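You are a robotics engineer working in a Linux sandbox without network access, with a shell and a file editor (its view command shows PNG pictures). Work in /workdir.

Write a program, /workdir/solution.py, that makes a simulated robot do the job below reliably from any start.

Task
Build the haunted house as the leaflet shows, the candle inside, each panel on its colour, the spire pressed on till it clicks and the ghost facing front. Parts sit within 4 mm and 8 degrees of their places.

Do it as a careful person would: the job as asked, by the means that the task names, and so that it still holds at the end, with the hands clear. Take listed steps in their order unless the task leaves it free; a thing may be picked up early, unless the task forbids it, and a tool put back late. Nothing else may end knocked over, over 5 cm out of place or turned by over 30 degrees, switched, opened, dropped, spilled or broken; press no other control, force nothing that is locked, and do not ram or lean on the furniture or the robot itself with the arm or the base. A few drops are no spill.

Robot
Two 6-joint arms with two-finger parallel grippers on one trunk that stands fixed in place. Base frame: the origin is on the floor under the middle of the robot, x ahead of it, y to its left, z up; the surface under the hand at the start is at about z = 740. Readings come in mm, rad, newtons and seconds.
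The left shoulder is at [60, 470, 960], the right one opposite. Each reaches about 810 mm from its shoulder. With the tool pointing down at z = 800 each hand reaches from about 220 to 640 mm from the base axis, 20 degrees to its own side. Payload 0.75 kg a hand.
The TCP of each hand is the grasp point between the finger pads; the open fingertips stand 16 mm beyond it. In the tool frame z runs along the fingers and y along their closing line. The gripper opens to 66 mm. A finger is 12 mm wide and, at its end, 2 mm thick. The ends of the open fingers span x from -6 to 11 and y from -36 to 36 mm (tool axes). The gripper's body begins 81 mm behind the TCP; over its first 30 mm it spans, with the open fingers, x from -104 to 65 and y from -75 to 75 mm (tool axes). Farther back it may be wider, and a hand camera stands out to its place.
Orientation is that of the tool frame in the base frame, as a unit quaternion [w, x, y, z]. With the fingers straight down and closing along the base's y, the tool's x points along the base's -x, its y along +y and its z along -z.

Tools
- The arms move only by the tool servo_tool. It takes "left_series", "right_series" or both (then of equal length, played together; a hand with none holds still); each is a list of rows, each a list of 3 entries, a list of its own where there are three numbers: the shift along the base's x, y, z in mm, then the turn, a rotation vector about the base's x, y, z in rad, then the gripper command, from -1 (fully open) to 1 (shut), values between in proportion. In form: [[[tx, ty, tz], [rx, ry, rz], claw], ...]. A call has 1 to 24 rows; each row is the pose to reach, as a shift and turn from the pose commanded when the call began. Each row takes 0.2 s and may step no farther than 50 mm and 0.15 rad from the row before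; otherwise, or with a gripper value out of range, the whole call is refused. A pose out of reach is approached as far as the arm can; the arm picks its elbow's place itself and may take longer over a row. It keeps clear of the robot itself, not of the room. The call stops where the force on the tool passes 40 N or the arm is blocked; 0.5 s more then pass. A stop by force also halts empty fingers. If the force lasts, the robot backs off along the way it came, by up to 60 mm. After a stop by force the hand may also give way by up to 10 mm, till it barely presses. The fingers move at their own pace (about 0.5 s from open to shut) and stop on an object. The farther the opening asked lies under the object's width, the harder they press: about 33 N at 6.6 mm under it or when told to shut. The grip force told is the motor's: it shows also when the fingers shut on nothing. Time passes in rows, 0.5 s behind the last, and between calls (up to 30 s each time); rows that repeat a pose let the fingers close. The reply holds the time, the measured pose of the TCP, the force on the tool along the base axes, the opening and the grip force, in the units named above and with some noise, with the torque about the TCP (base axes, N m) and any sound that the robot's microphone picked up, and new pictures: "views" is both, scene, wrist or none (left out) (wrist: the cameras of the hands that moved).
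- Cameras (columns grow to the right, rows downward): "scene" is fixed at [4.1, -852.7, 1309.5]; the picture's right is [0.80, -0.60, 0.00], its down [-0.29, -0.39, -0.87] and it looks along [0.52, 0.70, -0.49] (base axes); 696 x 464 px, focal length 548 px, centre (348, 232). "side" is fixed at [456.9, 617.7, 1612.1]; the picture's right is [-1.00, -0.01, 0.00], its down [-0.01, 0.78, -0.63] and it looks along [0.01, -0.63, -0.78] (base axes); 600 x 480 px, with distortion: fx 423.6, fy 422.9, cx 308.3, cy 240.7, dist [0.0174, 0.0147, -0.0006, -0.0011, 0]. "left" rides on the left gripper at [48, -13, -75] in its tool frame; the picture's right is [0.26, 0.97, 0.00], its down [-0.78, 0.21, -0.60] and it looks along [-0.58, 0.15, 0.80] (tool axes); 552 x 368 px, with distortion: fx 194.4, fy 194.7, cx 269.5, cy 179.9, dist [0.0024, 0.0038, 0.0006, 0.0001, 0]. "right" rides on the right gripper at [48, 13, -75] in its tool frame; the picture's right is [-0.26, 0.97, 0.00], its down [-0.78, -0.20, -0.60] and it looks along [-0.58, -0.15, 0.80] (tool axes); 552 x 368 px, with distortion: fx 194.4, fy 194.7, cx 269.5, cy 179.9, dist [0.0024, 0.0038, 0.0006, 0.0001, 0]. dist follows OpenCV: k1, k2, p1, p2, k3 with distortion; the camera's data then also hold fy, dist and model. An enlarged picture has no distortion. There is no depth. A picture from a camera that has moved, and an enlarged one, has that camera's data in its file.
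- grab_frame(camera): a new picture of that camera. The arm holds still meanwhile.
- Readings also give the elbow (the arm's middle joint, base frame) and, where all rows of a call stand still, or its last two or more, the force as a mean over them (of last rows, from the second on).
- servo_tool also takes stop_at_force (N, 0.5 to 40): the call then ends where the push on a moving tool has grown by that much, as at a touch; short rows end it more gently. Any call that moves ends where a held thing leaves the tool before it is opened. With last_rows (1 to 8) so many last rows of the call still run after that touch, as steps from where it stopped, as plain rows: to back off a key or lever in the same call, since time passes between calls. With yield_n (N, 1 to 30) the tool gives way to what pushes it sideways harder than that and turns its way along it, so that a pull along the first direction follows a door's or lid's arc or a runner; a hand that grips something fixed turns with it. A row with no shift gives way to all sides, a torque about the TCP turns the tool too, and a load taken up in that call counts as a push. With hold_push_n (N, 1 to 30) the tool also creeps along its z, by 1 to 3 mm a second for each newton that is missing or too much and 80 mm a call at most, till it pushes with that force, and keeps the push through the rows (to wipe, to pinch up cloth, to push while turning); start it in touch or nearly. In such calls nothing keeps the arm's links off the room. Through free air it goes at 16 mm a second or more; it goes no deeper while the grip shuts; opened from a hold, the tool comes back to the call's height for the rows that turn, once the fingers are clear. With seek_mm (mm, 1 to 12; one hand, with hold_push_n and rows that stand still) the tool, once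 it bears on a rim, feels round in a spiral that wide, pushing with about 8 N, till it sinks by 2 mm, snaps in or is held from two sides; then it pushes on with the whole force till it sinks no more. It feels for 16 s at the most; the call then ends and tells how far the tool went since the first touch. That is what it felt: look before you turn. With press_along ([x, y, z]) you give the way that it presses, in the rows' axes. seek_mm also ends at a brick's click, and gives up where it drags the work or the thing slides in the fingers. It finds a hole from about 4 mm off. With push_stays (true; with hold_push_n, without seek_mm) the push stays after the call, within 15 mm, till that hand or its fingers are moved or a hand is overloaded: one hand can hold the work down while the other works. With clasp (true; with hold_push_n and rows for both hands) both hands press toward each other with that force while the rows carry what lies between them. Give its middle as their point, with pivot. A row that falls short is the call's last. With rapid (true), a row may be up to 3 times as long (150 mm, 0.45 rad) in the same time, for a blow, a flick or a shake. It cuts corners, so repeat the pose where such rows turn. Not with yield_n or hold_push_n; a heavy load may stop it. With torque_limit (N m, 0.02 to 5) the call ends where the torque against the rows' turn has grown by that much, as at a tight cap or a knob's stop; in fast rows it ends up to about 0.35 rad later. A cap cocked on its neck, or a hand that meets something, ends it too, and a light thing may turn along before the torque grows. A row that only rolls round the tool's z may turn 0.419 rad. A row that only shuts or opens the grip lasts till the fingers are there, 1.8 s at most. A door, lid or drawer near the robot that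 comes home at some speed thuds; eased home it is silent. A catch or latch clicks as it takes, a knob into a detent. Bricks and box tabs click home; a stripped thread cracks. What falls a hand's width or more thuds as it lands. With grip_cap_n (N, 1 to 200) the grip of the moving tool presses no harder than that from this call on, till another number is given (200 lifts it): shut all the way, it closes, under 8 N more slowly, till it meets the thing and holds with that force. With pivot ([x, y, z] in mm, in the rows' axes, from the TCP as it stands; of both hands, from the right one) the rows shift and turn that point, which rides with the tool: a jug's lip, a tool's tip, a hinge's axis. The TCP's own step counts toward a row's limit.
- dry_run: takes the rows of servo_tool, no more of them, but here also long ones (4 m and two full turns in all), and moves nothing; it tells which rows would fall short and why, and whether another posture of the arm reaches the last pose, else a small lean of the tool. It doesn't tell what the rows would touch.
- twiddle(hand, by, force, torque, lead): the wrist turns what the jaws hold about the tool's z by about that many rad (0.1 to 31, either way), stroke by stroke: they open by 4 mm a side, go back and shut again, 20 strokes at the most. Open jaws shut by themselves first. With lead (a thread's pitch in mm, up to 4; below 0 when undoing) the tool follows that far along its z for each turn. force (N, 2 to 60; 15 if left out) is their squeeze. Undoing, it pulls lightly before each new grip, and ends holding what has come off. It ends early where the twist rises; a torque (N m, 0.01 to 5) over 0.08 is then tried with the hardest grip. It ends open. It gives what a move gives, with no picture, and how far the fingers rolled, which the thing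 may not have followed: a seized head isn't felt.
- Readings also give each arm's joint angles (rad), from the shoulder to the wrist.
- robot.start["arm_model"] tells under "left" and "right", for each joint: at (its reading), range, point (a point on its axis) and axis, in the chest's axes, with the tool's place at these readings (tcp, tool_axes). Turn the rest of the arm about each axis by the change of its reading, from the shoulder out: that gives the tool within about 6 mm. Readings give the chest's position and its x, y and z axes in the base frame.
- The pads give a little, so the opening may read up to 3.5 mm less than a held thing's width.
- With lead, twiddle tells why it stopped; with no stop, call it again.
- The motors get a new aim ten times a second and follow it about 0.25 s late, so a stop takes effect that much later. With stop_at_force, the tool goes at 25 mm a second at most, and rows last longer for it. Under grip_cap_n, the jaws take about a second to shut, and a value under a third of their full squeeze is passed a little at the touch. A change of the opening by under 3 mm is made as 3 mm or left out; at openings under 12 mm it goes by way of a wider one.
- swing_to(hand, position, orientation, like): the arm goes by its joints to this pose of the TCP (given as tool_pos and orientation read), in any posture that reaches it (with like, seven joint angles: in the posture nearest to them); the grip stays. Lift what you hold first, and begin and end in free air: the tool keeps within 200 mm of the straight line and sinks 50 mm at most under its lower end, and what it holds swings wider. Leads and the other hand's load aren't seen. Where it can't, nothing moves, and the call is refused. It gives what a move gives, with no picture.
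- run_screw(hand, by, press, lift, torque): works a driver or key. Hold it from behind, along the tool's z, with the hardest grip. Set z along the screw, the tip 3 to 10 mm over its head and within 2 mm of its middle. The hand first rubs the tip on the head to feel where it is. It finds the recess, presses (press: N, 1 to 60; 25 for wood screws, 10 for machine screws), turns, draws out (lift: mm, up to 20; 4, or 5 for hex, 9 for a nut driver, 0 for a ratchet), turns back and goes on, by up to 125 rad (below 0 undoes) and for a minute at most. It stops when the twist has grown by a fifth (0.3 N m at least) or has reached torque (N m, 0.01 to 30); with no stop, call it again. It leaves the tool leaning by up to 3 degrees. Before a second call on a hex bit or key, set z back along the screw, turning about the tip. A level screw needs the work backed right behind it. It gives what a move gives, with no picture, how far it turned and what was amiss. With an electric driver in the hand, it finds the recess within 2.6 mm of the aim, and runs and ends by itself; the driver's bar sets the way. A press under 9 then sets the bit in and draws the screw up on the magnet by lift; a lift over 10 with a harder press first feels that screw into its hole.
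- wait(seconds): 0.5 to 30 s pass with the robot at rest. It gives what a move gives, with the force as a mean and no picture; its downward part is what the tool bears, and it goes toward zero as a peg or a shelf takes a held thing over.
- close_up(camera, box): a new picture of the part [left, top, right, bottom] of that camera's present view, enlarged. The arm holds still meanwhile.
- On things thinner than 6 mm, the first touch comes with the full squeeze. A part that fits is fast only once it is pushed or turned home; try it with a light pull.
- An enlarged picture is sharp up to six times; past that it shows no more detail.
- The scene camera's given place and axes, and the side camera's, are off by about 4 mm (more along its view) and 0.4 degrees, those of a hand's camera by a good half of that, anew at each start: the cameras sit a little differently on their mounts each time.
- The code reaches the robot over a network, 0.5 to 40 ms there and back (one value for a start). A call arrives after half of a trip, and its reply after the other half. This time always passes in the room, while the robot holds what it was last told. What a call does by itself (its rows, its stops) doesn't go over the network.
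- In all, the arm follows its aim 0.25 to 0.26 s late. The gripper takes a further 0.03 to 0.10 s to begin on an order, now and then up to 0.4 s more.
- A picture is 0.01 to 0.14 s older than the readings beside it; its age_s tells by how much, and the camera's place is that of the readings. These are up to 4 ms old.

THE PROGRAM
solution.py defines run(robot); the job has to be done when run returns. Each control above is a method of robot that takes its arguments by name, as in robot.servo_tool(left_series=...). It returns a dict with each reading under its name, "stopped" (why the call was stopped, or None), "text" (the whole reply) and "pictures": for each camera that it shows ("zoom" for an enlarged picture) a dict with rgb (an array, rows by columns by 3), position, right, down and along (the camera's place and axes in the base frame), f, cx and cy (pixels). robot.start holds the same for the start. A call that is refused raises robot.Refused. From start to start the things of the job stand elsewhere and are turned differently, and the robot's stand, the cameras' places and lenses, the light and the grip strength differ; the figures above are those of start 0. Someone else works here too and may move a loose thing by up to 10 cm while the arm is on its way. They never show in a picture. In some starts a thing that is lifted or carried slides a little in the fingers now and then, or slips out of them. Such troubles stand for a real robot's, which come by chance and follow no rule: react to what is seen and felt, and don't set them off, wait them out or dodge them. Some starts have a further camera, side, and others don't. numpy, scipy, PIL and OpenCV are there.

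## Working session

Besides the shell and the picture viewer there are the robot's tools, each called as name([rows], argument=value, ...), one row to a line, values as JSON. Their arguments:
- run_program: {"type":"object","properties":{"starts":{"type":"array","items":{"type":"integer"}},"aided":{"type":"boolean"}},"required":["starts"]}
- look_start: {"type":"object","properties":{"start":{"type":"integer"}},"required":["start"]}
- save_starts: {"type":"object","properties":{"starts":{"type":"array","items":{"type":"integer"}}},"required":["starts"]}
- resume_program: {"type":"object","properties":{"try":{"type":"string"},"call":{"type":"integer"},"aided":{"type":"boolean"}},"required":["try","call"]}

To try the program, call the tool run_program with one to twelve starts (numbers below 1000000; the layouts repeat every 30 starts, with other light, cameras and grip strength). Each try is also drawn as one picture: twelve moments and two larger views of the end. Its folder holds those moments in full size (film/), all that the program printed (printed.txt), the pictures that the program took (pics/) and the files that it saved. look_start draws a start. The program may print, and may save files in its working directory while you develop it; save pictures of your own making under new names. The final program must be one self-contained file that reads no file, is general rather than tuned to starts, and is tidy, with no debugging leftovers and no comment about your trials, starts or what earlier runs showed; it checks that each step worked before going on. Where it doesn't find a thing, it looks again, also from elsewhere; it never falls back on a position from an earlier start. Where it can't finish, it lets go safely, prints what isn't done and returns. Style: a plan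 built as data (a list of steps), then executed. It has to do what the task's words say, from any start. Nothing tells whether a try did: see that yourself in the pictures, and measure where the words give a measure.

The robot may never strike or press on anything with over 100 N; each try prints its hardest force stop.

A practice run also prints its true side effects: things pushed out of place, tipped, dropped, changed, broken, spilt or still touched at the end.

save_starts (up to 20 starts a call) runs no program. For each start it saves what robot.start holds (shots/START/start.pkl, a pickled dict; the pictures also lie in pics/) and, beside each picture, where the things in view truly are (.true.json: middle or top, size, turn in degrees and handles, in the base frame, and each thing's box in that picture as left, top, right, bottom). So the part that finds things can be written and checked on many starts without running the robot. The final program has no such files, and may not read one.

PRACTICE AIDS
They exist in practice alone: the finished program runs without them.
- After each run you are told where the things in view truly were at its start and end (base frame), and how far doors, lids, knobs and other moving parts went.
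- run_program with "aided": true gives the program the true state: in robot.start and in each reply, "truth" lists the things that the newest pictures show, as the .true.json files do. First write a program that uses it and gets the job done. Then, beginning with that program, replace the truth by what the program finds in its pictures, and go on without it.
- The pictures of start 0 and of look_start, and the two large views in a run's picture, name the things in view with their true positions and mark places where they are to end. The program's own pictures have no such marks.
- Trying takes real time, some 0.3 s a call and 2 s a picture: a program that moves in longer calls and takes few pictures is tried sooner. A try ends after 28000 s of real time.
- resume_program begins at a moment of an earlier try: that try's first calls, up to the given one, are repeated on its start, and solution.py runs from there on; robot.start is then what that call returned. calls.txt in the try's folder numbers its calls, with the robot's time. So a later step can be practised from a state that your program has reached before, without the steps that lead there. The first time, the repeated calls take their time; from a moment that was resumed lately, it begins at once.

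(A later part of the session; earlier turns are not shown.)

run_program(starts=[149,150,151,152,153,154,155,156,157,158,159,160])

```text
start 149: the program ran to its end; ended at 1463 s after 883 calls; force stops 0; side effects: none; picture: runs/032_start149/film.png
truly, at the start (base frame, mm): haunted house base middle [512.0, -25.0, 761.0], turned 101.0 degrees; battery candle middle [321.0, 148.0, 767.0], turned 160.0 degrees; corner post middle [570.0, -265.0, 810.0], turned -85.0 degrees; corner post middle [576.0, -322.0, 810.0], turned -85.0 degrees; corner post middle [581.0, -380.0, 810.0], turned -85.0 degrees; corner post middle [587.0, -438.0, 810.0], turned -85.0 degrees; door panel middle [533.0, 380.0, 795.0], turned -74.0 degrees; bat panel middle [441.0, 354.0, 795.0], turned -74.0 degrees; cat panel middle [579.0, 393.0, 795.0], turned -74.0 degrees; web panel middle [487.0, 367.0, 795.0], turned -74.0 degrees; ceiling plate middle [307.0, 380.0, 784.0], turned 92.0 degrees; house roof middle [354.0, -313.0, 775.0], turned 55.0 degrees; bare tree middle [616.0, 274.0, 811.0], turned -74.0 degrees; little ghost middle [535.0, -520.0, 754.0], turned -167.0 degrees; picket fence middle [477.0, 235.0, 773.0], turned -74.0 degrees; picket fence middle [546.0, 255.0, 773.0], turned -74.0 degrees
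truly, at the end (base frame, mm): haunted house base middle [362.0, 15.0, 761.0], turned 96.0 degrees; battery candle middle [321.0, 12.0, 785.0], turned 142.0 degrees; corner post middle [377.0, -34.0, 822.0], turned 6.0 degrees; corner post middle [367.0, 66.0, 822.0], turned 6.0 degrees; corner post middle [278.0, -45.0, 822.0], turned 6.0 degrees; corner post middle [267.0, 55.0, 822.0], turned 6.0 degrees; door panel middle [372.0, 16.0, 821.0], turned -84.0 degrees; bat panel middle [317.0, 60.0, 821.0], turned 6.0 degrees; cat panel middle [327.0, -39.0, 821.0], turned 6.0 degrees; web panel middle [272.0, 4.0, 821.0], turned -84.0 degrees; ceiling plate middle [322.0, 10.0, 916.0], turned -84.0 degrees; house roof middle [322.0, 11.0, 913.0], turned -174.0 degrees; bare tree middle [334.0, -97.0, 823.0], turned -84.0 degrees; little ghost middle [375.0, 123.0, 792.0], turned 96.0 degrees; picket fence middle [466.0, -59.0, 785.0], turned 96.0 degrees; picket fence middle [447.0, 109.0, 785.0], turned -84.0 degrees
the candle is not where it was; trying again
The haunted house is built.
time 1531 cpu 118

start 150: the program ran to its end; ended at 1218 s after 769 calls; force stops 0; side effects: none; picture: runs/032_start150/film.png
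truly, at the start (base frame, mm): haunted house base middle [445.0, -40.0, 761.0], turned -25.0 degrees; battery candle middle [304.0, 161.0, 767.0], turned -84.0 degrees; corner post middle [587.0, -282.0, 810.0], turned -89.0 degrees; corner post middle [588.0, -340.0, 810.0], turned -89.0 degrees; corner post middle [590.0, -398.0, 810.0], turned -89.0 degrees; corner post middle [591.0, -456.0, 810.0], turned -89.0 degrees; door panel middle [546.0, 362.0, 795.0], turned -91.0 degrees; bat panel middle [450.0, 364.0, 795.0], turned -91.0 degrees; cat panel middle [594.0, 362.0, 795.0], turned -91.0 degrees; web panel middle [498.0, 363.0, 795.0], turned -91.0 degrees; ceiling plate middle [331.0, 291.0, 784.0], turned -96.0 degrees; house roof middle [353.0, -418.0, 775.0], turned 167.0 degrees; bare tree middle [595.0, 238.0, 811.0], turned -91.0 degrees; little ghost middle [579.0, -542.0, 773.0], turned -34.0 degrees; picket fence middle [451.0, 240.0, 773.0], turned -91.0 degrees; picket fence middle [523.0, 239.0, 773.0], turned -91.0 degrees
truly, at the end (base frame, mm): haunted house base middle [388.0, 3.0, 761.0], turned -19.0 degrees; battery candle middle [401.0, 41.0, 785.0], turned -33.0 degrees; corner post middle [337.0, 10.0, 822.0], turned -19.0 degrees; corner post middle [432.0, -22.0, 822.0], turned -19.0 degrees; corner post middle [370.0, 105.0, 822.0], turned 71.0 degrees; corner post middle [464.0, 73.0, 822.0], turned -109.0 degrees; door panel middle [385.0, -6.0, 821.0], turned -19.0 degrees; bat panel middle [448.0, 26.0, 821.0], turned 71.0 degrees; cat panel middle [353.0, 58.0, 821.0], turned -109.0 degrees; web panel middle [417.0, 89.0, 821.0], turned -18.0 degrees; ceiling plate middle [402.0, 41.0, 916.0], turned -19.0 degrees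; house roof middle [401.0, 41.0, 913.0], turned -19.0 degrees; bare tree middle [299.0, 76.0, 823.0], turned -19.0 degrees; little ghost middle [481.0, -55.0, 792.0], turned -19.0 degrees; picket fence middle [277.0, -59.0, 785.0], turned -19.0 degrees; picket fence middle [437.0, -114.0, 785.0], turned -19.0 degrees
the fence 2 is not where it was; trying again
The haunted house is built.
time 1429 cpu 99

start 151: the program ran to its end; ended at 2492 s after 1644 calls; force stops 0; side effects: none; picture: runs/032_start151/film.png
truly, at the start (base frame, mm): haunted house base middle [413.0, -73.0, 761.0], turned 88.0 degrees; battery candle middle [456.0, 117.0, 767.0], turned -112.0 degrees; corner post middle [627.0, -316.0, 810.0], turned -101.0 degrees; corner post middle [616.0, -373.0, 810.0], turned -101.0 degrees; corner post middle [605.0, -429.0, 810.0], turned -101.0 degrees; corner post middle [594.0, -486.0, 810.0], turned -101.0 degrees; door panel middle [627.0, 276.0, 795.0], turned -89.0 degrees; bat panel middle [531.0, 275.0, 795.0], turned -89.0 degrees; cat panel middle [675.0, 277.0, 795.0], turned -89.0 degrees; web panel middle [579.0, 276.0, 795.0], turned -89.0 degrees; ceiling plate middle [391.0, 416.0, 784.0], turned -93.0 degrees; house roof middle [380.0, -444.0, 775.0], turned -110.0 degrees; bare tree middle [679.0, 153.0, 811.0], turned -89.0 degrees; little ghost middle [523.0, -555.0, 754.0], turned 172.0 degrees; picket fence middle [535.0, 151.0, 773.0], turned -89.0 degrees; picket fence middle [607.0, 152.0, 773.0], turned -89.0 degrees
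truly, at the end (base frame, mm): haunted house base middle [414.0, -72.0, 761.0], turned 89.0 degrees; battery candle middle [375.0, -72.0, 785.0], turned -163.0 degrees; corner post middle [423.0, -123.0, 822.0], turned -1.0 degrees; corner post middle [426.0, -23.0, 822.0], turned -1.0 degrees; corner post middle [323.0, -120.0, 822.0], turned -1.0 degrees; corner post middle [326.0, -20.0, 822.0], turned -2.0 degrees; door panel middle [425.0, -73.0, 821.0], turned -91.0 degrees; bat panel middle [376.0, -22.0, 821.0], turned 179.0 degrees; cat panel middle [374.0, -121.0, 821.0], turned -1.0 degrees; web panel middle [325.0, -70.0, 821.0], turned -91.0 degrees; ceiling plate middle [375.0, -71.0, 916.0], turned 89.0 degrees; house roof middle [374.0, -71.0, 913.0], turned 88.0 degrees; bare tree middle [372.0, -180.0, 823.0], turned -92.0 degrees; little ghost middle [442.0, 33.0, 792.0], turned 90.0 degrees; picket fence middle [507.0, -160.0, 785.0], turned -91.0 degrees; picket fence middle [511.0, 11.0, 785.0], turned -91.0 degrees
the post 1 has slid in the fingers; trying again
the purple panel is not where it was; trying again
the ceiling has slid in the fingers; trying again
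the roof slipped out; trying again
the ghost does not go in; trying again
the ghost does not go in; trying again
the ghost does not go in; trying again
the ghost does not go in; trying again
the ghost does not go in; trying again
the ghost does not go in; trying again
the ghost does not go in; trying again
the ghost does not go in; trying again
the ghost is not where it was; trying again
the tree has slid in the fingers; trying again
the tree does not go in; trying again
the fence 1 has slid in the fingers; trying again
the fence 1 does not go in; trying again
The haunted house is built.
time 2743 cpu 175

start 152: the program ran to its end; ended at 1270 s after 796 calls; force stops 0; side effects: none; picture: runs/032_start152/film.png
truly, at the start (base frame, mm): haunted house base middle [447.0, -37.0, 761.0], turned -91.0 degrees; battery candle middle [328.0, 182.0, 767.0], turned 171.0 degrees; corner post middle [554.0, -246.0, 810.0], turned -86.0 degrees; corner post middle [558.0, -304.0, 810.0], turned -86.0 degrees; corner post middle [562.0, -361.0, 810.0], turned -86.0 degrees; corner post middle [567.0, -419.0, 810.0], turned -86.0 degrees; door panel middle [580.0, 397.0, 795.0], turned -101.0 degrees; bat panel middle [486.0, 416.0, 795.0], turned -101.0 degrees; cat panel middle [627.0, 387.0, 795.0], turned -101.0 degrees; web panel middle [533.0, 406.0, 795.0], turned -101.0 degrees; ceiling plate middle [334.0, 376.0, 784.0], turned -94.0 degrees; house roof middle [322.0, -397.0, 775.0], turned -168.0 degrees; bare tree middle [605.0, 265.0, 811.0], turned -101.0 degrees; little ghost middle [498.0, -395.0, 780.0], turned -86.0 degrees; picket fence middle [464.0, 294.0, 773.0], turned -101.0 degrees; picket fence middle [534.0, 279.0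, 773.0], turned -101.0 degrees
truly, at the end (base frame, mm): haunted house base middle [342.0, 35.0, 761.0], turned -85.0 degrees; battery candle middle [381.0, 39.0, 785.0], turned -83.0 degrees; corner post middle [328.0, 84.0, 822.0], turned 5.0 degrees; corner post middle [336.0, -15.0, 822.0], turned 5.0 degrees; corner post middle [428.0, 93.0, 822.0], turned 95.0 degrees; corner post middle [436.0, -7.0, 822.0], turned 4.0 degrees; door panel middle [332.0, 35.0, 821.0], turned 95.0 degrees; bat panel middle [385.0, -11.0, 821.0], turned -175.0 degrees; cat panel middle [378.0, 89.0, 821.0], turned -175.0 degrees; web panel middle [432.0, 43.0, 821.0], turned 95.0 degrees; ceiling plate middle [382.0, 39.0, 916.0], turned 94.0 degrees; house roof middle [383.0, 40.0, 913.0], turned -175.0 degrees; bare tree middle [373.0, 146.0, 823.0], turned -85.0 degrees; little ghost middle [326.0, -72.0, 792.0], turned -85.0 degrees; picket fence middle [241.0, 112.0, 785.0], turned -85.0 degrees; picket fence middle [254.0, -57.0, 785.0], turned -85.0 degrees
solution.py:2019: RuntimeWarning: invalid value encountered in multiply
  further = np.minimum(giving - giving.min() if np.isfinite(giving.min()) else 0 * giving, model.bother + 3)
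The haunted house is built.
time 1388 cpu 98

start 153: the program ran to its end; ended at 1547 s after 988 calls; force stops 0; side effects: none; picture: runs/032_start153/film.png
truly, at the start (base frame, mm): haunted house base middle [474.0, -57.0, 761.0], turned -70.0 degrees; battery candle middle [280.0, 123.0, 767.0], turned -93.0 degrees; corner post middle [601.0, -284.0, 810.0], turned -95.0 degrees; corner post middle [596.0, -342.0, 810.0], turned -95.0 degrees; corner post middle [590.0, -400.0, 810.0], turned -95.0 degrees; corner post middle [585.0, -457.0, 810.0], turned -95.0 degrees; door panel middle [565.0, 348.0, 795.0], turned -97.0 degrees; bat panel middle [470.0, 359.0, 795.0], turned -97.0 degrees; cat panel middle [613.0, 342.0, 795.0], turned -97.0 degrees; web panel middle [517.0, 353.0, 795.0], turned -97.0 degrees; ceiling plate middle [338.0, 343.0, 784.0], turned -3.0 degrees; house roof middle [370.0, -473.0, 775.0], turned 81.0 degrees; bare tree middle [601.0, 219.0, 811.0], turned -97.0 degrees; little ghost middle [514.0, -540.0, 773.0], turned -147.0 degrees; picket fence middle [458.0, 235.0, 773.0], turned -97.0 degrees; picket fence middle [529.0, 227.0, 773.0], turned -97.0 degrees
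truly, at the end (base frame, mm): haunted house base middle [401.0, -32.0, 761.0], turned -65.0 degrees; battery candle middle [436.0, -15.0, 785.0], turned 49.0 degrees; corner post middle [371.0, 10.0, 822.0], turned -65.0 degrees; corner post middle [412.0, -81.0, 822.0], turned -65.0 degrees; corner post middle [462.0, 51.0, 822.0], turned 25.0 degrees; corner post middle [503.0, -40.0, 822.0], turned -66.0 degrees; door panel middle [392.0, -36.0, 821.0], turned -65.0 degrees; bat panel middle [458.0, -60.0, 821.0], turned -156.0 degrees; cat panel middle [416.0, 31.0, 821.0], turned 24.0 degrees; web panel middle [483.0, 5.0, 821.0], turned -65.0 degrees; ceiling plate middle [438.0, -16.0, 916.0], turned 24.0 degrees; house roof middle [437.0, -16.0, 913.0], turned 25.0 degrees; bare tree middle [392.0, 83.0, 823.0], turned -66.0 degrees; little ghost middle [422.0, -139.0, 792.0], turned -66.0 degrees; picket fence middle [279.0, 6.0, 785.0], turned -65.0 degrees; picket fence middle [350.0, -149.0, 785.0], turned 115.0 degrees
the candle is not where it was; trying again
the fence 2 does not go in; trying again
the fence 2 has slid in the fingers; trying again
The haunted house is built.
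time 1638 cpu 107

start 154: the program ran to its end; ended at 1619 s after 971 calls; force stops 0; side effects: none; picture: runs/032_start154/film.png
truly, at the start (base frame, mm): haunted house base middle [459.0, -9.0, 761.0], turned 84.0 degrees; battery candle middle [333.0, 218.0, 767.0], turned 50.0 degrees; corner post middle [632.0, -273.0, 810.0], turned -98.0 degrees; corner post middle [624.0, -330.0, 810.0], turned -98.0 degrees; corner post middle [615.0, -387.0, 810.0], turned -98.0 degrees; corner post middle [607.0, -445.0, 810.0], turned -98.0 degrees; door panel middle [573.0, 397.0, 795.0], turned -101.0 degrees; bat panel middle [479.0, 416.0, 795.0], turned -101.0 degrees; cat panel middle [621.0, 388.0, 795.0], turned -101.0 degrees; web panel middle [526.0, 406.0, 795.0], turned -101.0 degrees; ceiling plate middle [330.0, 358.0, 784.0], turned -103.0 degrees; house roof middle [408.0, -344.0, 775.0], turned -173.0 degrees; bare tree middle [599.0, 266.0, 811.0], turned -101.0 degrees; little ghost middle [513.0, -510.0, 754.0], turned -8.0 degrees; picket fence middle [458.0, 294.0, 773.0], turned -101.0 degrees; picket fence middle [528.0, 280.0, 773.0], turned -101.0 degrees
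truly, at the end (base frame, mm): haunted house base middle [371.0, 48.0, 761.0], turned 81.0 degrees; battery candle middle [331.0, 56.0, 785.0], turned 128.0 degrees; corner post middle [373.0, -3.0, 822.0], turned -9.0 degrees; corner post middle [389.0, 96.0, 822.0], turned -9.0 degrees; corner post middle [274.0, 13.0, 822.0], turned -9.0 degrees; corner post middle [290.0, 112.0, 822.0], turned -9.0 degrees; door panel middle [381.0, 47.0, 821.0], turned -99.0 degrees; bat panel middle [339.0, 104.0, 821.0], turned 171.0 degrees; cat panel middle [324.0, 5.0, 821.0], turned 171.0 degrees; web panel middle [282.0, 62.0, 821.0], turned 81.0 degrees; ceiling plate middle [331.0, 54.0, 916.0], turned 171.0 degrees; house roof middle [331.0, 54.0, 913.0], turned 171.0 degrees; bare tree middle [599.0, 266.0, 811.0], turned -101.0 degrees; little ghost middle [435.0, 104.0, 787.0], turned 7.0 degrees; picket fence middle [458.0, 294.0, 773.0], turned -101.0 degrees; picket fence middle [528.0, 280.0, 773.0], turned -101.0 degrees
the right arm cannot follow its line; trying again
there is no way to move the ghost; trying again
there is no way to move the ghost; trying again
there is no way to move the ghost; trying again
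the ghost is not where it was; trying again
the ghost is not where it was; trying again
the ghost has slid in the fingers; trying again
the ghost has slid in the fingers; trying again
the ghost has slid in the fingers; trying again
the ghost has slid in the fingers; trying again
the ghost slipped out; trying again
there is no way to move the ghost; trying again
Stopped: the ghost is not in its place. Not done: install ghost, install tree, install fence 1, install fence 2, inspect base
time 2009 cpu 269

start 155: the program ran to its end; ended at 1333 s after 799 calls; force stops 0; side effects: none; picture: runs/032_start155/film.png
truly, at the start (base frame, mm): haunted house base middle [529.0, 35.0, 761.0], turned -104.0 degrees; battery candle middle [383.0, 261.0, 767.0], turned 61.0 degrees; corner post middle [620.0, -178.0, 810.0], turned -90.0 degrees; corner post middle [620.0, -236.0, 810.0], turned -90.0 degrees; corner post middle [620.0, -294.0, 810.0], turned -90.0 degrees; corner post middle [620.0, -352.0, 810.0], turned -90.0 degrees; door panel middle [591.0, 423.0, 795.0], turned -82.0 degrees; bat panel middle [496.0, 409.0, 795.0], turned -82.0 degrees; cat panel middle [638.0, 430.0, 795.0], turned -82.0 degrees; web panel middle [543.0, 416.0, 795.0], turned -82.0 degrees; ceiling plate middle [357.0, 403.0, 784.0], turned 178.0 degrees; house roof middle [401.0, -374.0, 775.0], turned -138.0 degrees; bare tree middle [659.0, 308.0, 811.0], turned -82.0 degrees; little ghost middle [578.0, -439.0, 773.0], turned 37.0 degrees; picket fence middle [516.0, 287.0, 773.0], turned -82.0 degrees; picket fence middle [587.0, 297.0, 773.0], turned -82.0 degrees
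truly, at the end (base frame, mm): haunted house base middle [408.0, 82.0, 761.0], turned -102.0 degrees; battery candle middle [446.0, 74.0, 785.0], turned 24.0 degrees; corner post middle [409.0, 133.0, 822.0], turned -12.0 degrees; corner post middle [387.0, 36.0, 822.0], turned -12.0 degrees; corner post middle [506.0, 112.0, 822.0], turned -12.0 degrees; corner post middle [485.0, 14.0, 822.0], turned -103.0 degrees; door panel middle [398.0, 84.0, 821.0], turned -103.0 degrees; bat panel middle [436.0, 25.0, 821.0], turned -12.0 degrees; cat panel middle [458.0, 122.0, 821.0], turned -12.0 degrees; web panel middle [496.0, 63.0, 821.0], turned -102.0 degrees; ceiling plate middle [447.0, 73.0, 916.0], turned 77.0 degrees; house roof middle [446.0, 73.0, 913.0], turned -12.0 degrees; bare tree middle [470.0, 179.0, 823.0], turned -103.0 degrees; little ghost middle [360.0, -16.0, 792.0], turned -102.0 degrees; picket fence middle [333.0, 186.0, 785.0], turned -102.0 degrees; picket fence middle [297.0, 19.0, 785.0], turned 77.0 degrees
the fence 2 is not where it was; trying again
The haunted house is built.
time 1411 cpu 101

start 156: the program ran to its end; ended at 929 s after 527 calls; force stops 0; side effects: none; picture: runs/032_start156/film.png
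truly, at the start (base frame, mm): haunted house base middle [486.0, -90.0, 761.0], turned -78.0 degrees; battery candle middle [325.0, 113.0, 767.0], turned -28.0 degrees; corner post middle [625.0, -374.0, 810.0], turned -100.0 degrees; corner post middle [615.0, -432.0, 810.0], turned -100.0 degrees; corner post middle [605.0, -489.0, 810.0], turned -100.0 degrees; corner post middle [595.0, -546.0, 810.0], turned -100.0 degrees; door panel middle [567.0, 301.0, 795.0], turned -89.0 degrees; bat panel middle [471.0, 299.0, 795.0], turned -89.0 degrees; cat panel middle [615.0, 302.0, 795.0], turned -89.0 degrees; web panel middle [519.0, 300.0, 795.0], turned -89.0 degrees; ceiling plate middle [328.0, 243.0, 784.0], turned -80.0 degrees; house roof middle [373.0, -427.0, 775.0], turned -111.0 degrees; bare tree middle [620.0, 178.0, 811.0], turned -89.0 degrees; little ghost middle [534.0, -506.0, 780.0], turned -100.0 degrees; picket fence middle [477.0, 175.0, 773.0], turned -89.0 degrees; picket fence middle [548.0, 176.0, 773.0], turned -89.0 degrees
truly, at the end (base frame, mm): haunted house base middle [383.0, -52.0, 761.0], turned -71.0 degrees; battery candle middle [420.0, -38.0, 785.0], turned -45.0 degrees; corner post middle [358.0, -8.0, 822.0], turned -71.0 degrees; corner post middle [389.0, -102.0, 822.0], turned -71.0 degrees; corner post middle [452.0, 25.0, 822.0], turned -71.0 degrees; corner post middle [484.0, -70.0, 822.0], turned -72.0 degrees; door panel middle [580.0, 271.0, 807.0], turned -86.0 degrees; bat panel middle [471.0, 299.0, 795.0], turned -89.0 degrees; cat panel middle [405.0, 8.0, 821.0], turned 19.0 degrees; web panel middle [468.0, -22.0, 821.0], turned -71.0 degrees; ceiling plate middle [328.0, 243.0, 784.0], turned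 -80.0 degrees; house roof middle [373.0, -427.0, 775.0], turned -111.0 degrees; bare tree middle [620.0, 178.0, 811.0], turned -89.0 degrees; little ghost middle [536.0, -506.0, 780.0], turned -100.0 degrees; picket fence middle [476.0, 175.0, 773.0], turned -89.0 degrees; picket fence middle [548.0, 176.0, 773.0], turned -89.0 degrees
the orange panel slipped out; trying again
Stopped: the orange panel is nowhere to be seen. Not done: install orange panel, install purple panel, install ceiling, install roof, install spire, install pumpkin, install ghost, install tree, install fence 1, install fence 2, inspect base
time 965 cpu 83

start 157: the program ran to its end; ended at 1311 s after 832 calls; force stops 0; side effects: none; picture: runs/032_start157/film.png
truly, at the start (base frame, mm): haunted house base middle [423.0, 6.0, 761.0], turned 81.0 degrees; battery candle middle [311.0, 234.0, 767.0], turned 11.0 degrees; corner post middle [581.0, -215.0, 810.0], turned -75.0 degrees; corner post middle [596.0, -271.0, 810.0], turned -75.0 degrees; corner post middle [611.0, -327.0, 810.0], turned -75.0 degrees; corner post middle [626.0, -383.0, 810.0], turned -75.0 degrees; door panel middle [589.0, 371.0, 795.0], turned -93.0 degrees; bat panel middle [493.0, 376.0, 795.0], turned -93.0 degrees; cat panel middle [637.0, 368.0, 795.0], turned -93.0 degrees; web panel middle [541.0, 373.0, 795.0], turned -93.0 degrees; ceiling plate middle [356.0, 415.0, 784.0], turned -34.0 degrees; house roof middle [321.0, -391.0, 775.0], turned -91.0 degrees; bare tree middle [632.0, 244.0, 811.0], turned -93.0 degrees; little ghost middle [554.0, -372.0, 780.0], turned -75.0 degrees; picket fence middle [488.0, 252.0, 773.0], turned -93.0 degrees; picket fence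 middle [560.0, 248.0, 773.0], turned -93.0 degrees
truly, at the end (base frame, mm): haunted house base middle [423.0, 6.0, 761.0], turned 81.0 degrees; battery candle middle [383.0, 12.0, 785.0], turned -8.0 degrees; corner post middle [424.0, -45.0, 822.0], turned -9.0 degrees; corner post middle [441.0, 54.0, 822.0], turned -9.0 degrees; corner post middle [326.0, -29.0, 822.0], turned -9.0 degrees; corner post middle [342.0, 70.0, 822.0], turned -9.0 degrees; door panel middle [432.0, 4.0, 821.0], turned -100.0 degrees; bat panel middle [391.0, 62.0, 821.0], turned -9.0 degrees; cat panel middle [374.0, -37.0, 821.0], turned -9.0 degrees; web panel middle [333.0, 21.0, 821.0], turned -99.0 degrees; ceiling plate middle [383.0, 13.0, 916.0], turned 80.0 degrees; house roof middle [382.0, 13.0, 913.0], turned -99.0 degrees; bare tree middle [365.0, -94.0, 823.0], turned -99.0 degrees; little ghost middle [465.0, 106.0, 792.0], turned 81.0 degrees; picket fence middle [503.0, -93.0, 785.0], turned -99.0 degrees; picket fence middle [530.0, 74.0, 785.0], turned -99.0 degrees
the roof is not where it was; trying again
the tree does not go in; trying again
The haunted house is built.
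time 1399 cpu 93

start 158: the program ran to its end; ended at 1301 s after 769 calls; force stops 0; side effects: none; picture: runs/032_start158/film.png
truly, at the start (base frame, mm): haunted house base middle [401.0, -45.0, 761.0], turned -2.0 degrees; battery candle middle [287.0, 132.0, 767.0], turned -107.0 degrees; corner post middle [577.0, -325.0, 810.0], turned -92.0 degrees; corner post middle [575.0, -383.0, 810.0], turned -92.0 degrees; corner post middle [572.0, -441.0, 810.0], turned -92.0 degrees; corner post middle [570.0, -499.0, 810.0], turned -92.0 degrees; door panel middle [557.0, 303.0, 795.0], turned -85.0 degrees; bat panel middle [462.0, 294.0, 795.0], turned -85.0 degrees; cat panel middle [605.0, 307.0, 795.0], turned -85.0 degrees; web panel middle [510.0, 298.0, 795.0], turned -85.0 degrees; ceiling plate middle [352.0, 385.0, 784.0], turned 93.0 degrees; house roof middle [372.0, -403.0, 775.0], turned 2.0 degrees; bare tree middle [618.0, 183.0, 811.0], turned -85.0 degrees; little ghost middle [504.0, -467.0, 780.0], turned -92.0 degrees; picket fence middle [475.0, 171.0, 773.0], turned -85.0 degrees; picket fence middle [546.0, 177.0, 773.0], turned -85.0 degrees
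truly, at the end (base frame, mm): haunted house base middle [386.0, -13.0, 761.0], turned -1.0 degrees; battery candle middle [386.0, 28.0, 785.0], turned 177.0 degrees; corner post middle [336.0, -22.0, 822.0], turned 0.0 degrees; corner post middle [436.0, -24.0, 822.0], turned -1.0 degrees; corner post middle [338.0, 78.0, 822.0], turned -1.0 degrees; corner post middle [438.0, 77.0, 822.0], turned 89.0 degrees; door panel middle [386.0, -22.0, 821.0], turned -1.0 degrees; bat panel middle [437.0, 26.0, 821.0], turned -91.0 degrees; cat panel middle [338.0, 28.0, 821.0], turned -91.0 degrees; web panel middle [388.0, 77.0, 821.0], turned -1.0 degrees; ceiling plate middle [387.0, 27.0, 916.0], turned -91.0 degrees; house roof middle [387.0, 28.0, 913.0], turned 179.0 degrees; bare tree middle [279.0, 29.0, 823.0], turned -1.0 degrees; little ghost middle [492.0, -39.0, 792.0], turned -1.0 degrees; picket fence middle [300.0, -107.0, 785.0], turned -1.0 degrees; picket fence middle [470.0, -109.0, 785.0], turned -1.0 degrees
The haunted house is built.
time 1384 cpu 96

start 159: the program ran to its end; ended at 1351 s after 841 calls; force stops 0; side effects: none; picture: runs/032_start159/film.png
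truly, at the start (base frame, mm): haunted house base middle [430.0, -14.0, 761.0], turned 176.0 degrees; battery candle middle [318.0, 169.0, 767.0], turned -89.0 degrees; corner post middle [521.0, -206.0, 810.0], turned -90.0 degrees; corner post middle [520.0, -264.0, 810.0], turned -90.0 degrees; corner post middle [520.0, -322.0, 810.0], turned -90.0 degrees; corner post middle [520.0, -380.0, 810.0], turned -90.0 degrees; door panel middle [506.0, 346.0, 795.0], turned -89.0 degrees; bat panel middle [410.0, 343.0, 795.0], turned -89.0 degrees; cat panel middle [554.0, 347.0, 795.0], turned -89.0 degrees; web panel middle [458.0, 344.0, 795.0], turned -89.0 degrees; ceiling plate middle [286.0, 366.0, 784.0], turned 84.0 degrees; house roof middle [316.0, -360.0, 775.0], turned -96.0 degrees; bare tree middle [560.0, 223.0, 811.0], turned -89.0 degrees; little ghost middle [519.0, -465.0, 773.0], turned -1.0 degrees; picket fence middle [416.0, 219.0, 773.0], turned -89.0 degrees; picket fence middle [488.0, 221.0, 773.0], turned -89.0 degrees
truly, at the end (base frame, mm): haunted house base middle [361.0, 11.0, 761.0], turned 170.0 degrees; battery candle middle [354.0, -27.0, 785.0], turned -91.0 degrees; corner post middle [413.0, 13.0, 822.0], turned -10.0 degrees; corner post middle [314.0, 29.0, 822.0], turned -10.0 degrees; corner post middle [396.0, -86.0, 822.0], turned -10.0 degrees; corner post middle [297.0, -69.0, 822.0], turned -10.0 degrees; door panel middle [364.0, 21.0, 821.0], turned -9.0 degrees; bat panel middle [306.0, -20.0, 821.0], turned -100.0 degrees; cat panel middle [404.0, -37.0, 821.0], turned -100.0 degrees; web panel middle [347.0, -78.0, 821.0], turned 170.0 degrees; ceiling plate middle [355.0, -29.0, 916.0], turned -100.0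 degrees; house roof middle [355.0, -29.0, 913.0], turned 80.0 degrees; bare tree middle [461.0, -47.0, 823.0], turned 171.0 degrees; little ghost middle [261.0, 54.0, 792.0], turned 170.0 degrees; picket fence middle [461.0, 90.0, 785.0], turned -10.0 degrees; picket fence middle [294.0, 119.0, 785.0], turned -10.0 degrees
The haunted house is built.
time 1429 cpu 102

start 160: the program ran to its end; ended at 1363 s after 847 calls; force stops 0; side effects: none; picture: runs/032_start160/film.png
truly, at the start (base frame, mm): haunted house base middle [503.0, -66.0, 761.0], turned 174.0 degrees; battery candle middle [466.0, 174.0, 767.0], turned 97.0 degrees; corner post middle [620.0, -278.0, 810.0], turned -90.0 degrees; corner post middle [620.0, -336.0, 810.0], turned -90.0 degrees; corner post middle [620.0, -394.0, 810.0], turned -90.0 degrees; corner post middle [620.0, -452.0, 810.0], turned -90.0 degrees; door panel middle [629.0, 325.0, 795.0], turned -87.0 degrees; bat panel middle [533.0, 320.0, 795.0], turned -87.0 degrees; cat panel middle [677.0, 327.0, 795.0], turned -87.0 degrees; web panel middle [581.0, 322.0, 795.0], turned -87.0 degrees; ceiling plate middle [388.0, 342.0, 784.0], turned -73.0 degrees; house roof middle [409.0, -467.0, 775.0], turned -144.0 degrees; bare tree middle [686.0, 203.0, 811.0], turned -87.0 degrees; little ghost middle [553.0, -423.0, 780.0], turned -90.0 degrees; picket fence middle [542.0, 196.0, 773.0], turned -87.0 degrees; picket fence middle [614.0, 200.0, 773.0], turned -87.0 degrees
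truly, at the end (base frame, mm): haunted house base middle [405.0, 39.0, 761.0], turned 166.0 degrees; battery candle middle [394.0, 1.0, 785.0], turned -16.0 degrees; corner post middle [456.0, 37.0, 822.0], turned -14.0 degrees; corner post middle [358.0, 61.0, 822.0], turned -14.0 degrees; corner post middle [432.0, -61.0, 822.0], turned -14.0 degrees; corner post middle [334.0, -37.0, 822.0], turned -14.0 degrees; door panel middle [406.0, 49.0, 821.0], turned -14.0 degrees; bat panel middle [346.0, 13.0, 821.0], turned -104.0 degrees; cat panel middle [444.0, -12.0, 821.0], turned -104.0 degrees; web panel middle [383.0, -48.0, 821.0], turned -14.0 degrees; ceiling plate middle [395.0, 0.0, 916.0], turned 166.0 degrees; house roof middle [395.0, 0.0, 913.0], turned -14.0 degrees; bare tree middle [499.0, -26.0, 823.0], turned -14.0 degrees; little ghost middle [307.0, 88.0, 792.0], turned 166.0 degrees; picket fence middle [510.0, 110.0, 785.0], turned -14.0 degrees; picket fence middle [345.0, 152.0, 785.0], turned -14.0 degrees
The haunted house is built.
time 1543 cpu 103
```

```bash
cd /workdir; awk '/===== install orange/{f=1} f' runs/032_start156/log.txt | head -70 | cut -c1-200; echo; awk '/===== install ghost/{f=1} f' runs/032_start154/log.txt | grep -v "  p[0-9]\| miss [0-9]" | cut -c1-220 | head -70
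```

```text
 758 ===== install orange panel 408 cpu 67
 758 route orange panel 0.4 14.0 [('left', array([371., -59., 772.]), array([16.,  0., 85.]))]
 761   p133 l panel rack sh 1.00 n 308 su 1 [-0.5 -0.6  0.3  0.1  0.  -0. ]
 761   p133 l orange panel sh 1.00 n 74 su 2 [ 0.1 -0.   0.   0.2 -2.7 -0.1]
 763   p134 l panel rack sh 1.00 n 243 su 0 [ 0.4 -0.2 -0.1  0.1 -0.   0.1]
 763   p134 l orange panel sh 0.89 n 87 su 0 [ 0.1 -0.  -0.   0.  -0.1  0.1]
 765   p135 l panel rack sh 1.00 n 228 su 5 [-0.5  0.1 -1.2  0.   0.2  0.1]
 765   p135 l orange panel sh 0.89 n 84 su 0 [ 0.2  0.2 -0.  -0.  -0.1  0. ]
 766 reach miss [-0.2  1.   0.4] [-0.  -0.2 -0. ]
 768 grip 3.0 [-0.2  0.   0.4 -0.  -0.   0. ]
 771 lifted [-0.8  0.2 30.8] [ 0.4  0.4 -1.7]
 771   p136 l orange panel sh 0.55 n 62 su 2 [-0.9  2.7  1.3  1.9  0.6  1.1]
 771   p136 l orange panel sh 0.52 n 61 su 1 [-1.1  3.7  2.2  2.1  0.6  1.3]
 777   p137 r orange panel sh 0.94 n 110 su 7 [ 1.  -3.6 -5.4 -2.2 -0.8 -0.9]
 788   STOP left stopped in row 8 (left hand): the held thing left the tool; the commanded pose is now the measured one opening 0.0 [565.4 282.  868.1]
 788 TROUBLE the orange panel slipped out
 798   p139 l orange panel sh 0.18 n 26 su 8 [17.2  0.4  0.2  0.5  0.2  2.1]
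 798   p139 l orange panel sh 0.30 n 67 su 2 [ 5.9 -0.  -0.   0.3 -1.1 -2.6]
 798   p139 l orange panel sh 0.13 n 23 su 4 [  2.2  -3.1   0.    0.    0.3 -12.7]
 798   p139 l orange panel sh 0.10 n 22 su 2 [ 2.9 -0.   0.   0.1 -0.3  8.1]
 803   p140 l orange panel sh 0.08 n 28 su 22 [ 15.  -20.6   0.4   0.6   0.7  13.5]
 803   p140 l orange panel sh 0.09 n 13 su 7 [  7.    8.1   0.3  -0.5   0.6 -12.7]
 803   p140 l orange panel sh 0.28 n 16 su 6 [10.  10.9  0.5 -1.   0.3 -0.3]
 803   p140 l orange panel sh 0.09 n 7 su 0 [ 1.5 -2.   0.  -0.1 -0.1  3.5]
 807   p141 l orange panel sh 0.00 n 0 su 0 [0. 0. 0. 0. 0. 0.]
 807   p141 l orange panel sh 0.00 n 0 su 0 [0. 0. 0. 0. 0. 0.]
 807   p141 l orange panel sh 0.00 n 0 su 0 [0. 0. 0. 0. 0. 0.]
 807   p141 l orange panel sh 0.07 n 8 su 2 [-5.4  3.4 -0.1 -0.2 -0.2 -5.3]
 817   p143 l orange panel sh 0.28 n 18 su 11 [-8.6 14.9 -0.1 -1.  -0.6 -8.2]
 817   p143 l orange panel sh 0.39 n 38 su 11 [  3.4 -13.8   0.   -1.4  -0.3  14.5]
 817   p143 l orange panel sh 0.61 n 28 su 2 [ 1.2 -0.1  0.1 -1.3 -0.7  1.9]
 817   p143 l orange panel sh 0.38 n 54 su 9 [ 7.2 -4.9  0.2 -2.1 -0.5 11.6]
 817   p143 l orange panel sh 0.37 n 17 su 0 [ 0.1 -0.3  0.  -0.  -0.  -0.5]
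 823   p144 l orange panel sh 0.00 n 7 su 1 [ 0.2 -1.4  0.5 -0.  -0.  -0.1]
 823   p144 l orange panel sh 0.00 n 6 su 0 [ 0.7 -1.6  0.2  0.  -0.  -0.1]
 825   p145 l orange panel sh 0.00 n 1 su 0 [ 0.2 -0.8  0.2 -0.  -0.  -0.1]
 825   p145 l orange panel sh 0.00 n 1 su 0 [ 0.3 -0.7  0.  -0.  -0.  -0. ]
 847   p150 l orange panel sh 0.57 n 76 su 14 [19.3  2.7  0.2 -0.2  1.3  9.1]
 847   p150 l orange panel sh 0.29 n 43 su 1 [-2.   1.3 -0.2  0.3  0.2  4.2]
 847   p150 l orange panel sh 0.20 n 47 su 10 [  7.6   8.3   0.   -0.3   0.6 -17.2]
 847   p150 l orange panel sh 0.11 n 17 su 1 [ 1.1  1.7 -0.1 -0.6  0.7 -1.4]
 857   p152 r orange panel sh 0.00 n 0 su 0 [0. 0. 0. 0. 0. 0.]
 857   p152 r orange panel sh 0.34 n 32 su 14 [ -9.6 -19.1  -0.1   0.8  -0.4  11. ]
 857   p152 r orange panel sh 0.00 n 0 su 0 [0. 0. 0. 0. 0. 0.]
 857   p152 r orange panel sh 0.12 n 24 su 2 [ 8.6 -0.9  0.2  0.3  0.3 -2.8]
 867 search orange panel False
 879   p156 l orange panel sh 0.26 n 28 su 8 [-6.7 12.9  0.1 -1.1 -0.8 -5.3]
 879   p156 l orange panel sh 0.02 n 10 su 0 [-3.2  3.2 -0.  -0.1 -0.1  1. ]
 879   p156 l orange panel sh 0.00 n 0 su 0 [0. 0. 0. 0. 0. 0.]
 879   p156 l orange panel sh 1.00 n 23 su 0 [ 0.9 -0.9  0.  -0.2 -0.2  1. ]
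 879   p156 l orange panel sh 1.00 n 23 su 0 [ 0.2  0.1  0.  -0.  -0.  -0. ]
 885   p157 l orange panel sh 0.04 n 7 su 2 [-28.5 -31.4  -0.   -0.    0.   -1.7]
 885   p157 l orange panel sh 0.05 n 7 su 2 [-30.  -32.4  -0.    0.    0.   -2.1]
 888   p158 l orange panel sh 0.06 n 7 su 1 [ 3.  28.1 -0.  -0.   0.  22.2]
 888   p158 l orange panel sh 0.06 n 7 su 1 [ 0.8 29.4 -0.  -0.   0.  25.5]
 891   p159 l orange panel sh 0.05 n 14 su 10 [-11.2 -14.9  -0.    0.2  -0.3   4.4]
 891   p159 l orange panel sh 0.14 n 10 su 4 [10.3 -3.2  0.4  0.2 -0.  -7. ]
 891   p159 l orange panel sh 0.30 n 43 su 2 [-5.   2.5 -0.1  0.9 -0.4 -3.1]
 891   p159 l orange panel sh 0.25 n 31 su 5 [  0.8  -0.2   0.1   1.3  -0.4 -12.8]
 899   p161 l orange panel sh 0.37 n 40 su 9 [15.4 -5.5  0.4  0.   1.1  5.9]
 899   p161 l orange panel sh 0.13 n 24 su 3 [-7.1 -2.   0.1  0.1 -1.   6.5]
 900   p161 l orange panel sh 0.10 n 10 su 1 [-2.7 -1.1  0.   0.  -0.1 -5.3]
 900   p161 l orange panel sh 0.28 n 40 su 7 [14.3 -3.   0.2  0.5  0.1 -9.3]
 917   p165 r orange panel sh 0.00 n 0 su 0 [0. 0. 0. 0. 0. 0.]
 917   p165 r orange panel sh 0.32 n 45 su 2 [-7.   2.3 -0.  -0.1 -0.3 -2.3]
 917   p165 r orange panel sh 0.63 n 29 su 0 [-2.4  2.5  0.  -0.1 -0.  -1.6]
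 917   p165 r orange panel sh 0.11 n 18 su 2 [ 7.7  1.1  0.2 -0.4 -0.1  6. ]
 917   p165 r orange panel sh 0.61 n 32 su 0 [0.9 2.6 0.  0.  0.  0.1]
 923   p166 r orange panel sh 0.04 n 5 su 3 [ 3.9  9.  -0.1  0.  -0.  -1.2]
 923   p166 r orange panel sh 0.07 n 7 su 2 [ 3.2  9.3 -0.1  0.  -0.  -1.1]

1231 ===== install ghost 651 cpu 88
1232 route ghost inf 14.0 [('left', array([412., 146., 772.]), array([ 3.,  0., 29.]))]
1232 route ghost inf 6.0 [('left', array([412., 146., 772.]), array([ 3.,  0., 29.]))]
1233 route ghost 6.5 14.0 [('right', array([414., -63., 784.]), array([-3.,  0., 30.]))]
1250 reach miss [ 1.5  0.5 -0.3] [-0.3 -0.3 -0.2]
1251 grip 26.6 [ 1.5  0.  -0.3 -0.  -0.2  0. ]
1254 lifted [ 1.   0.1 31.4] [-0.9  0.  -3.5]
1274 TROUBLE the right arm cannot follow its line
1275 route ghost inf 14.0 [('left', array([412., 146., 772.]), array([ 3.,  0., 29.]))]
1276 route ghost inf 6.0 [('left', array([412., 146., 772.]), array([ 3.,  0., 29.]))]
1289 route ghost inf 14.0 [('left', array([307., 161., 784.]), array([ 3.,  0., 29.]))]
1302 route ghost inf 6.0 [('left', array([307., 161., 784.]), array([ 3.,  0., 29.]))]
1302 TROUBLE there is no way to move the ghost
1302 route ghost inf 14.0 [('left', array([412., 146., 772.]), array([ 3.,  0., 29.]))]
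1303 route ghost inf 6.0 [('left', array([412., 146., 772.]), array([ 3.,  0., 29.]))]
1314 route ghost inf 14.0 [('left', array([307., 161., 784.]), array([ 3.,  0., 29.]))]
1328 route ghost inf 6.0 [('left', array([307., 161., 784.]), array([ 3.,  0., 29.]))]
1328 TROUBLE there is no way to move the ghost
1328 route ghost inf 14.0 [('left', array([412., 146., 772.]), array([ 3.,  0., 29.]))]
1329 route ghost inf 6.0 [('left', array([412., 146., 772.]), array([ 3.,  0., 29.]))]
1340 route ghost inf 14.0 [('left', array([307., 161., 784.]), array([ 3.,  0., 29.]))]
1354 route ghost inf 6.0 [('left', array([307., 161., 784.]), array([ 3.,  0., 29.]))]
1354 TROUBLE there is no way to move the ghost
1365 route ghost inf 14.0 [('left', array([307., 161., 784.]), array([ 3.,  0., 29.]))]
1377 route ghost inf 6.0 [('left', array([307., 161., 784.]), array([ 3.,  0., 29.]))]
1390 route ghost inf 14.0 [('left', array([307., 161., 784.]), array([ 3.,  0., 29.]))]
1401 route ghost inf 6.0 [('left', array([307., 161., 784.]), array([ 3.,  0., 29.]))]
1444 route ghost 7.0 14.0 [('right', array([552.,  30., 752.]), array([ 0.,  3., 32.])), ('left', array([412., 146., 772.]), array([ 1., -1., 33.]))]
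1455 reach miss [0.2 1.5 0.9] [-0.2  0.1 -0.1]
1457 grip 27.4 [0.2 0.  0.9 0.  0.1 0. ]
1458 lifted [-0.7 -0.2 31. ] [ 3.2  2.3 -2. ]
1482    at 0 left [-0.3  0.2  0.6] [-4.1 -2.8  2. ]
1483    at 0 left [-0.3  0.3  0.5] [-2.6 -2.5  5.9]
1484 is down [-0.2  0.9  0.5  1.2 -0.5 -0.5]
1488 TROUBLE the ghost is not where it was
1499 route ghost 5.6 14.0 [('left', array([337., 240., 752.]), array([-1.,  1., 33.])), ('left', array([412., 146., 772.]), array([ 1., -0., 33.]))]
1506 TROUBLE the ghost is not where it was
1512 route ghost 0.2 14.0 [('left', array([412., 146., 772.]), array([ 1., -0., 33.]))]
1522 reach miss [-0.3  0.4  1.2] [-0.1  0.1  0.1]
1524 grip 27.0 [-0.3  0.   1.2  0.  -0.1 -0. ]
1526 lifted [ 0.2 -0.1 31.5] [ 1.7 -1.1 -2.4]
1549    at 0 left [ 0.4 -3.3 11.9] [-4.8  1.5 18.1]
1552    at 0 left [-0.1 -3.9 11.1] [-4.2  1.1 19.2]
1555    at 0 left [-0.  -5.2 10.9] [-9.5  4.8 19. ]
1564 TROUBLE the ghost has slid in the fingers
1564 route ghost 0.2 14.0 [('left', array([413., 146., 772.]), array([ 4.,  1., 32.]))]
1589    at 0 left [ 2.1 -2.1 12.9] [-4.8  5.9 16.5]
1593    at 0 left [ 3.7 -3.6 13. ] [-8.4  6.9 20.1]
1597    at 0 left [ 3.9 -3.7 12.9] [-1.7  2.  25.4]
1617    at 0 left [ 2.8 -2.5 13.2] [-4.4  5.3 17.3]
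1621    at 0 left [ 2.9 -3.  13.1] [-3.7  4.6 20.9]
1625    at 0 left [ 3.2 -3.3 13.1] [-2.5  3.3 24.6]
1640    at 0 left [ 2.5 -2.6 12.9] [-5.1  3.8 16.5]
1644    at 0 left [ 2.8 -2.5 12.8] [-2.8  3.5 20.1]
1648    at 0 left [ 2.8 -3.  12.7] [-3.1  4.2 24.3]
1657 TROUBLE the ghost has slid in the fingers
1669 route ghost 0.1 14.0 [('left', array([527.,  60., 752.]), array([ 5.,  1., 31.]))]
1710    at 0 left [-0.1  0.5  1.1] [-0.3  1.4  4.7]
1711    at 0 left [0.2 0.3 1.1] [-1.6  1.5  4.9]
1711 is down [ 0.6  0.9  0.7  0.3 -0.2  0. ]
1716 route ghost 0.4 14.0 [('left', array([413., 146., 772.]), array([ 1.,  0., 33.]))]
1730 reach miss [-0.5  0.2  0.8] [-0.1  0.4  0.1]
1731 grip 27.0 [-0.5  0.   0.8  0.  -0.  -0. ]
1733 lifted [-0.5 -0.5 30.2] [-0.4  0.  -2.4]
1758    at 0 left [ 2.3 -3.5 12.8] [-4.2  3.  16.2]
1761    at 0 left [ 2.9 -4.3 12.5] [-2.7  2.3 20. ]
1765    at 0 left [ 3.5 -4.  12.3] [-3.6  0.7 24.6]
1774 TROUBLE the ghost has slid in the fingers
1775 route ghost 0.4 14.0 [('left', array([413., 146., 772.]), array([ 4.,  2., 32.]))]
1800    at 0 left [ 2.4 -3.4 12.8] [-2.6  3.6 15.3]
```

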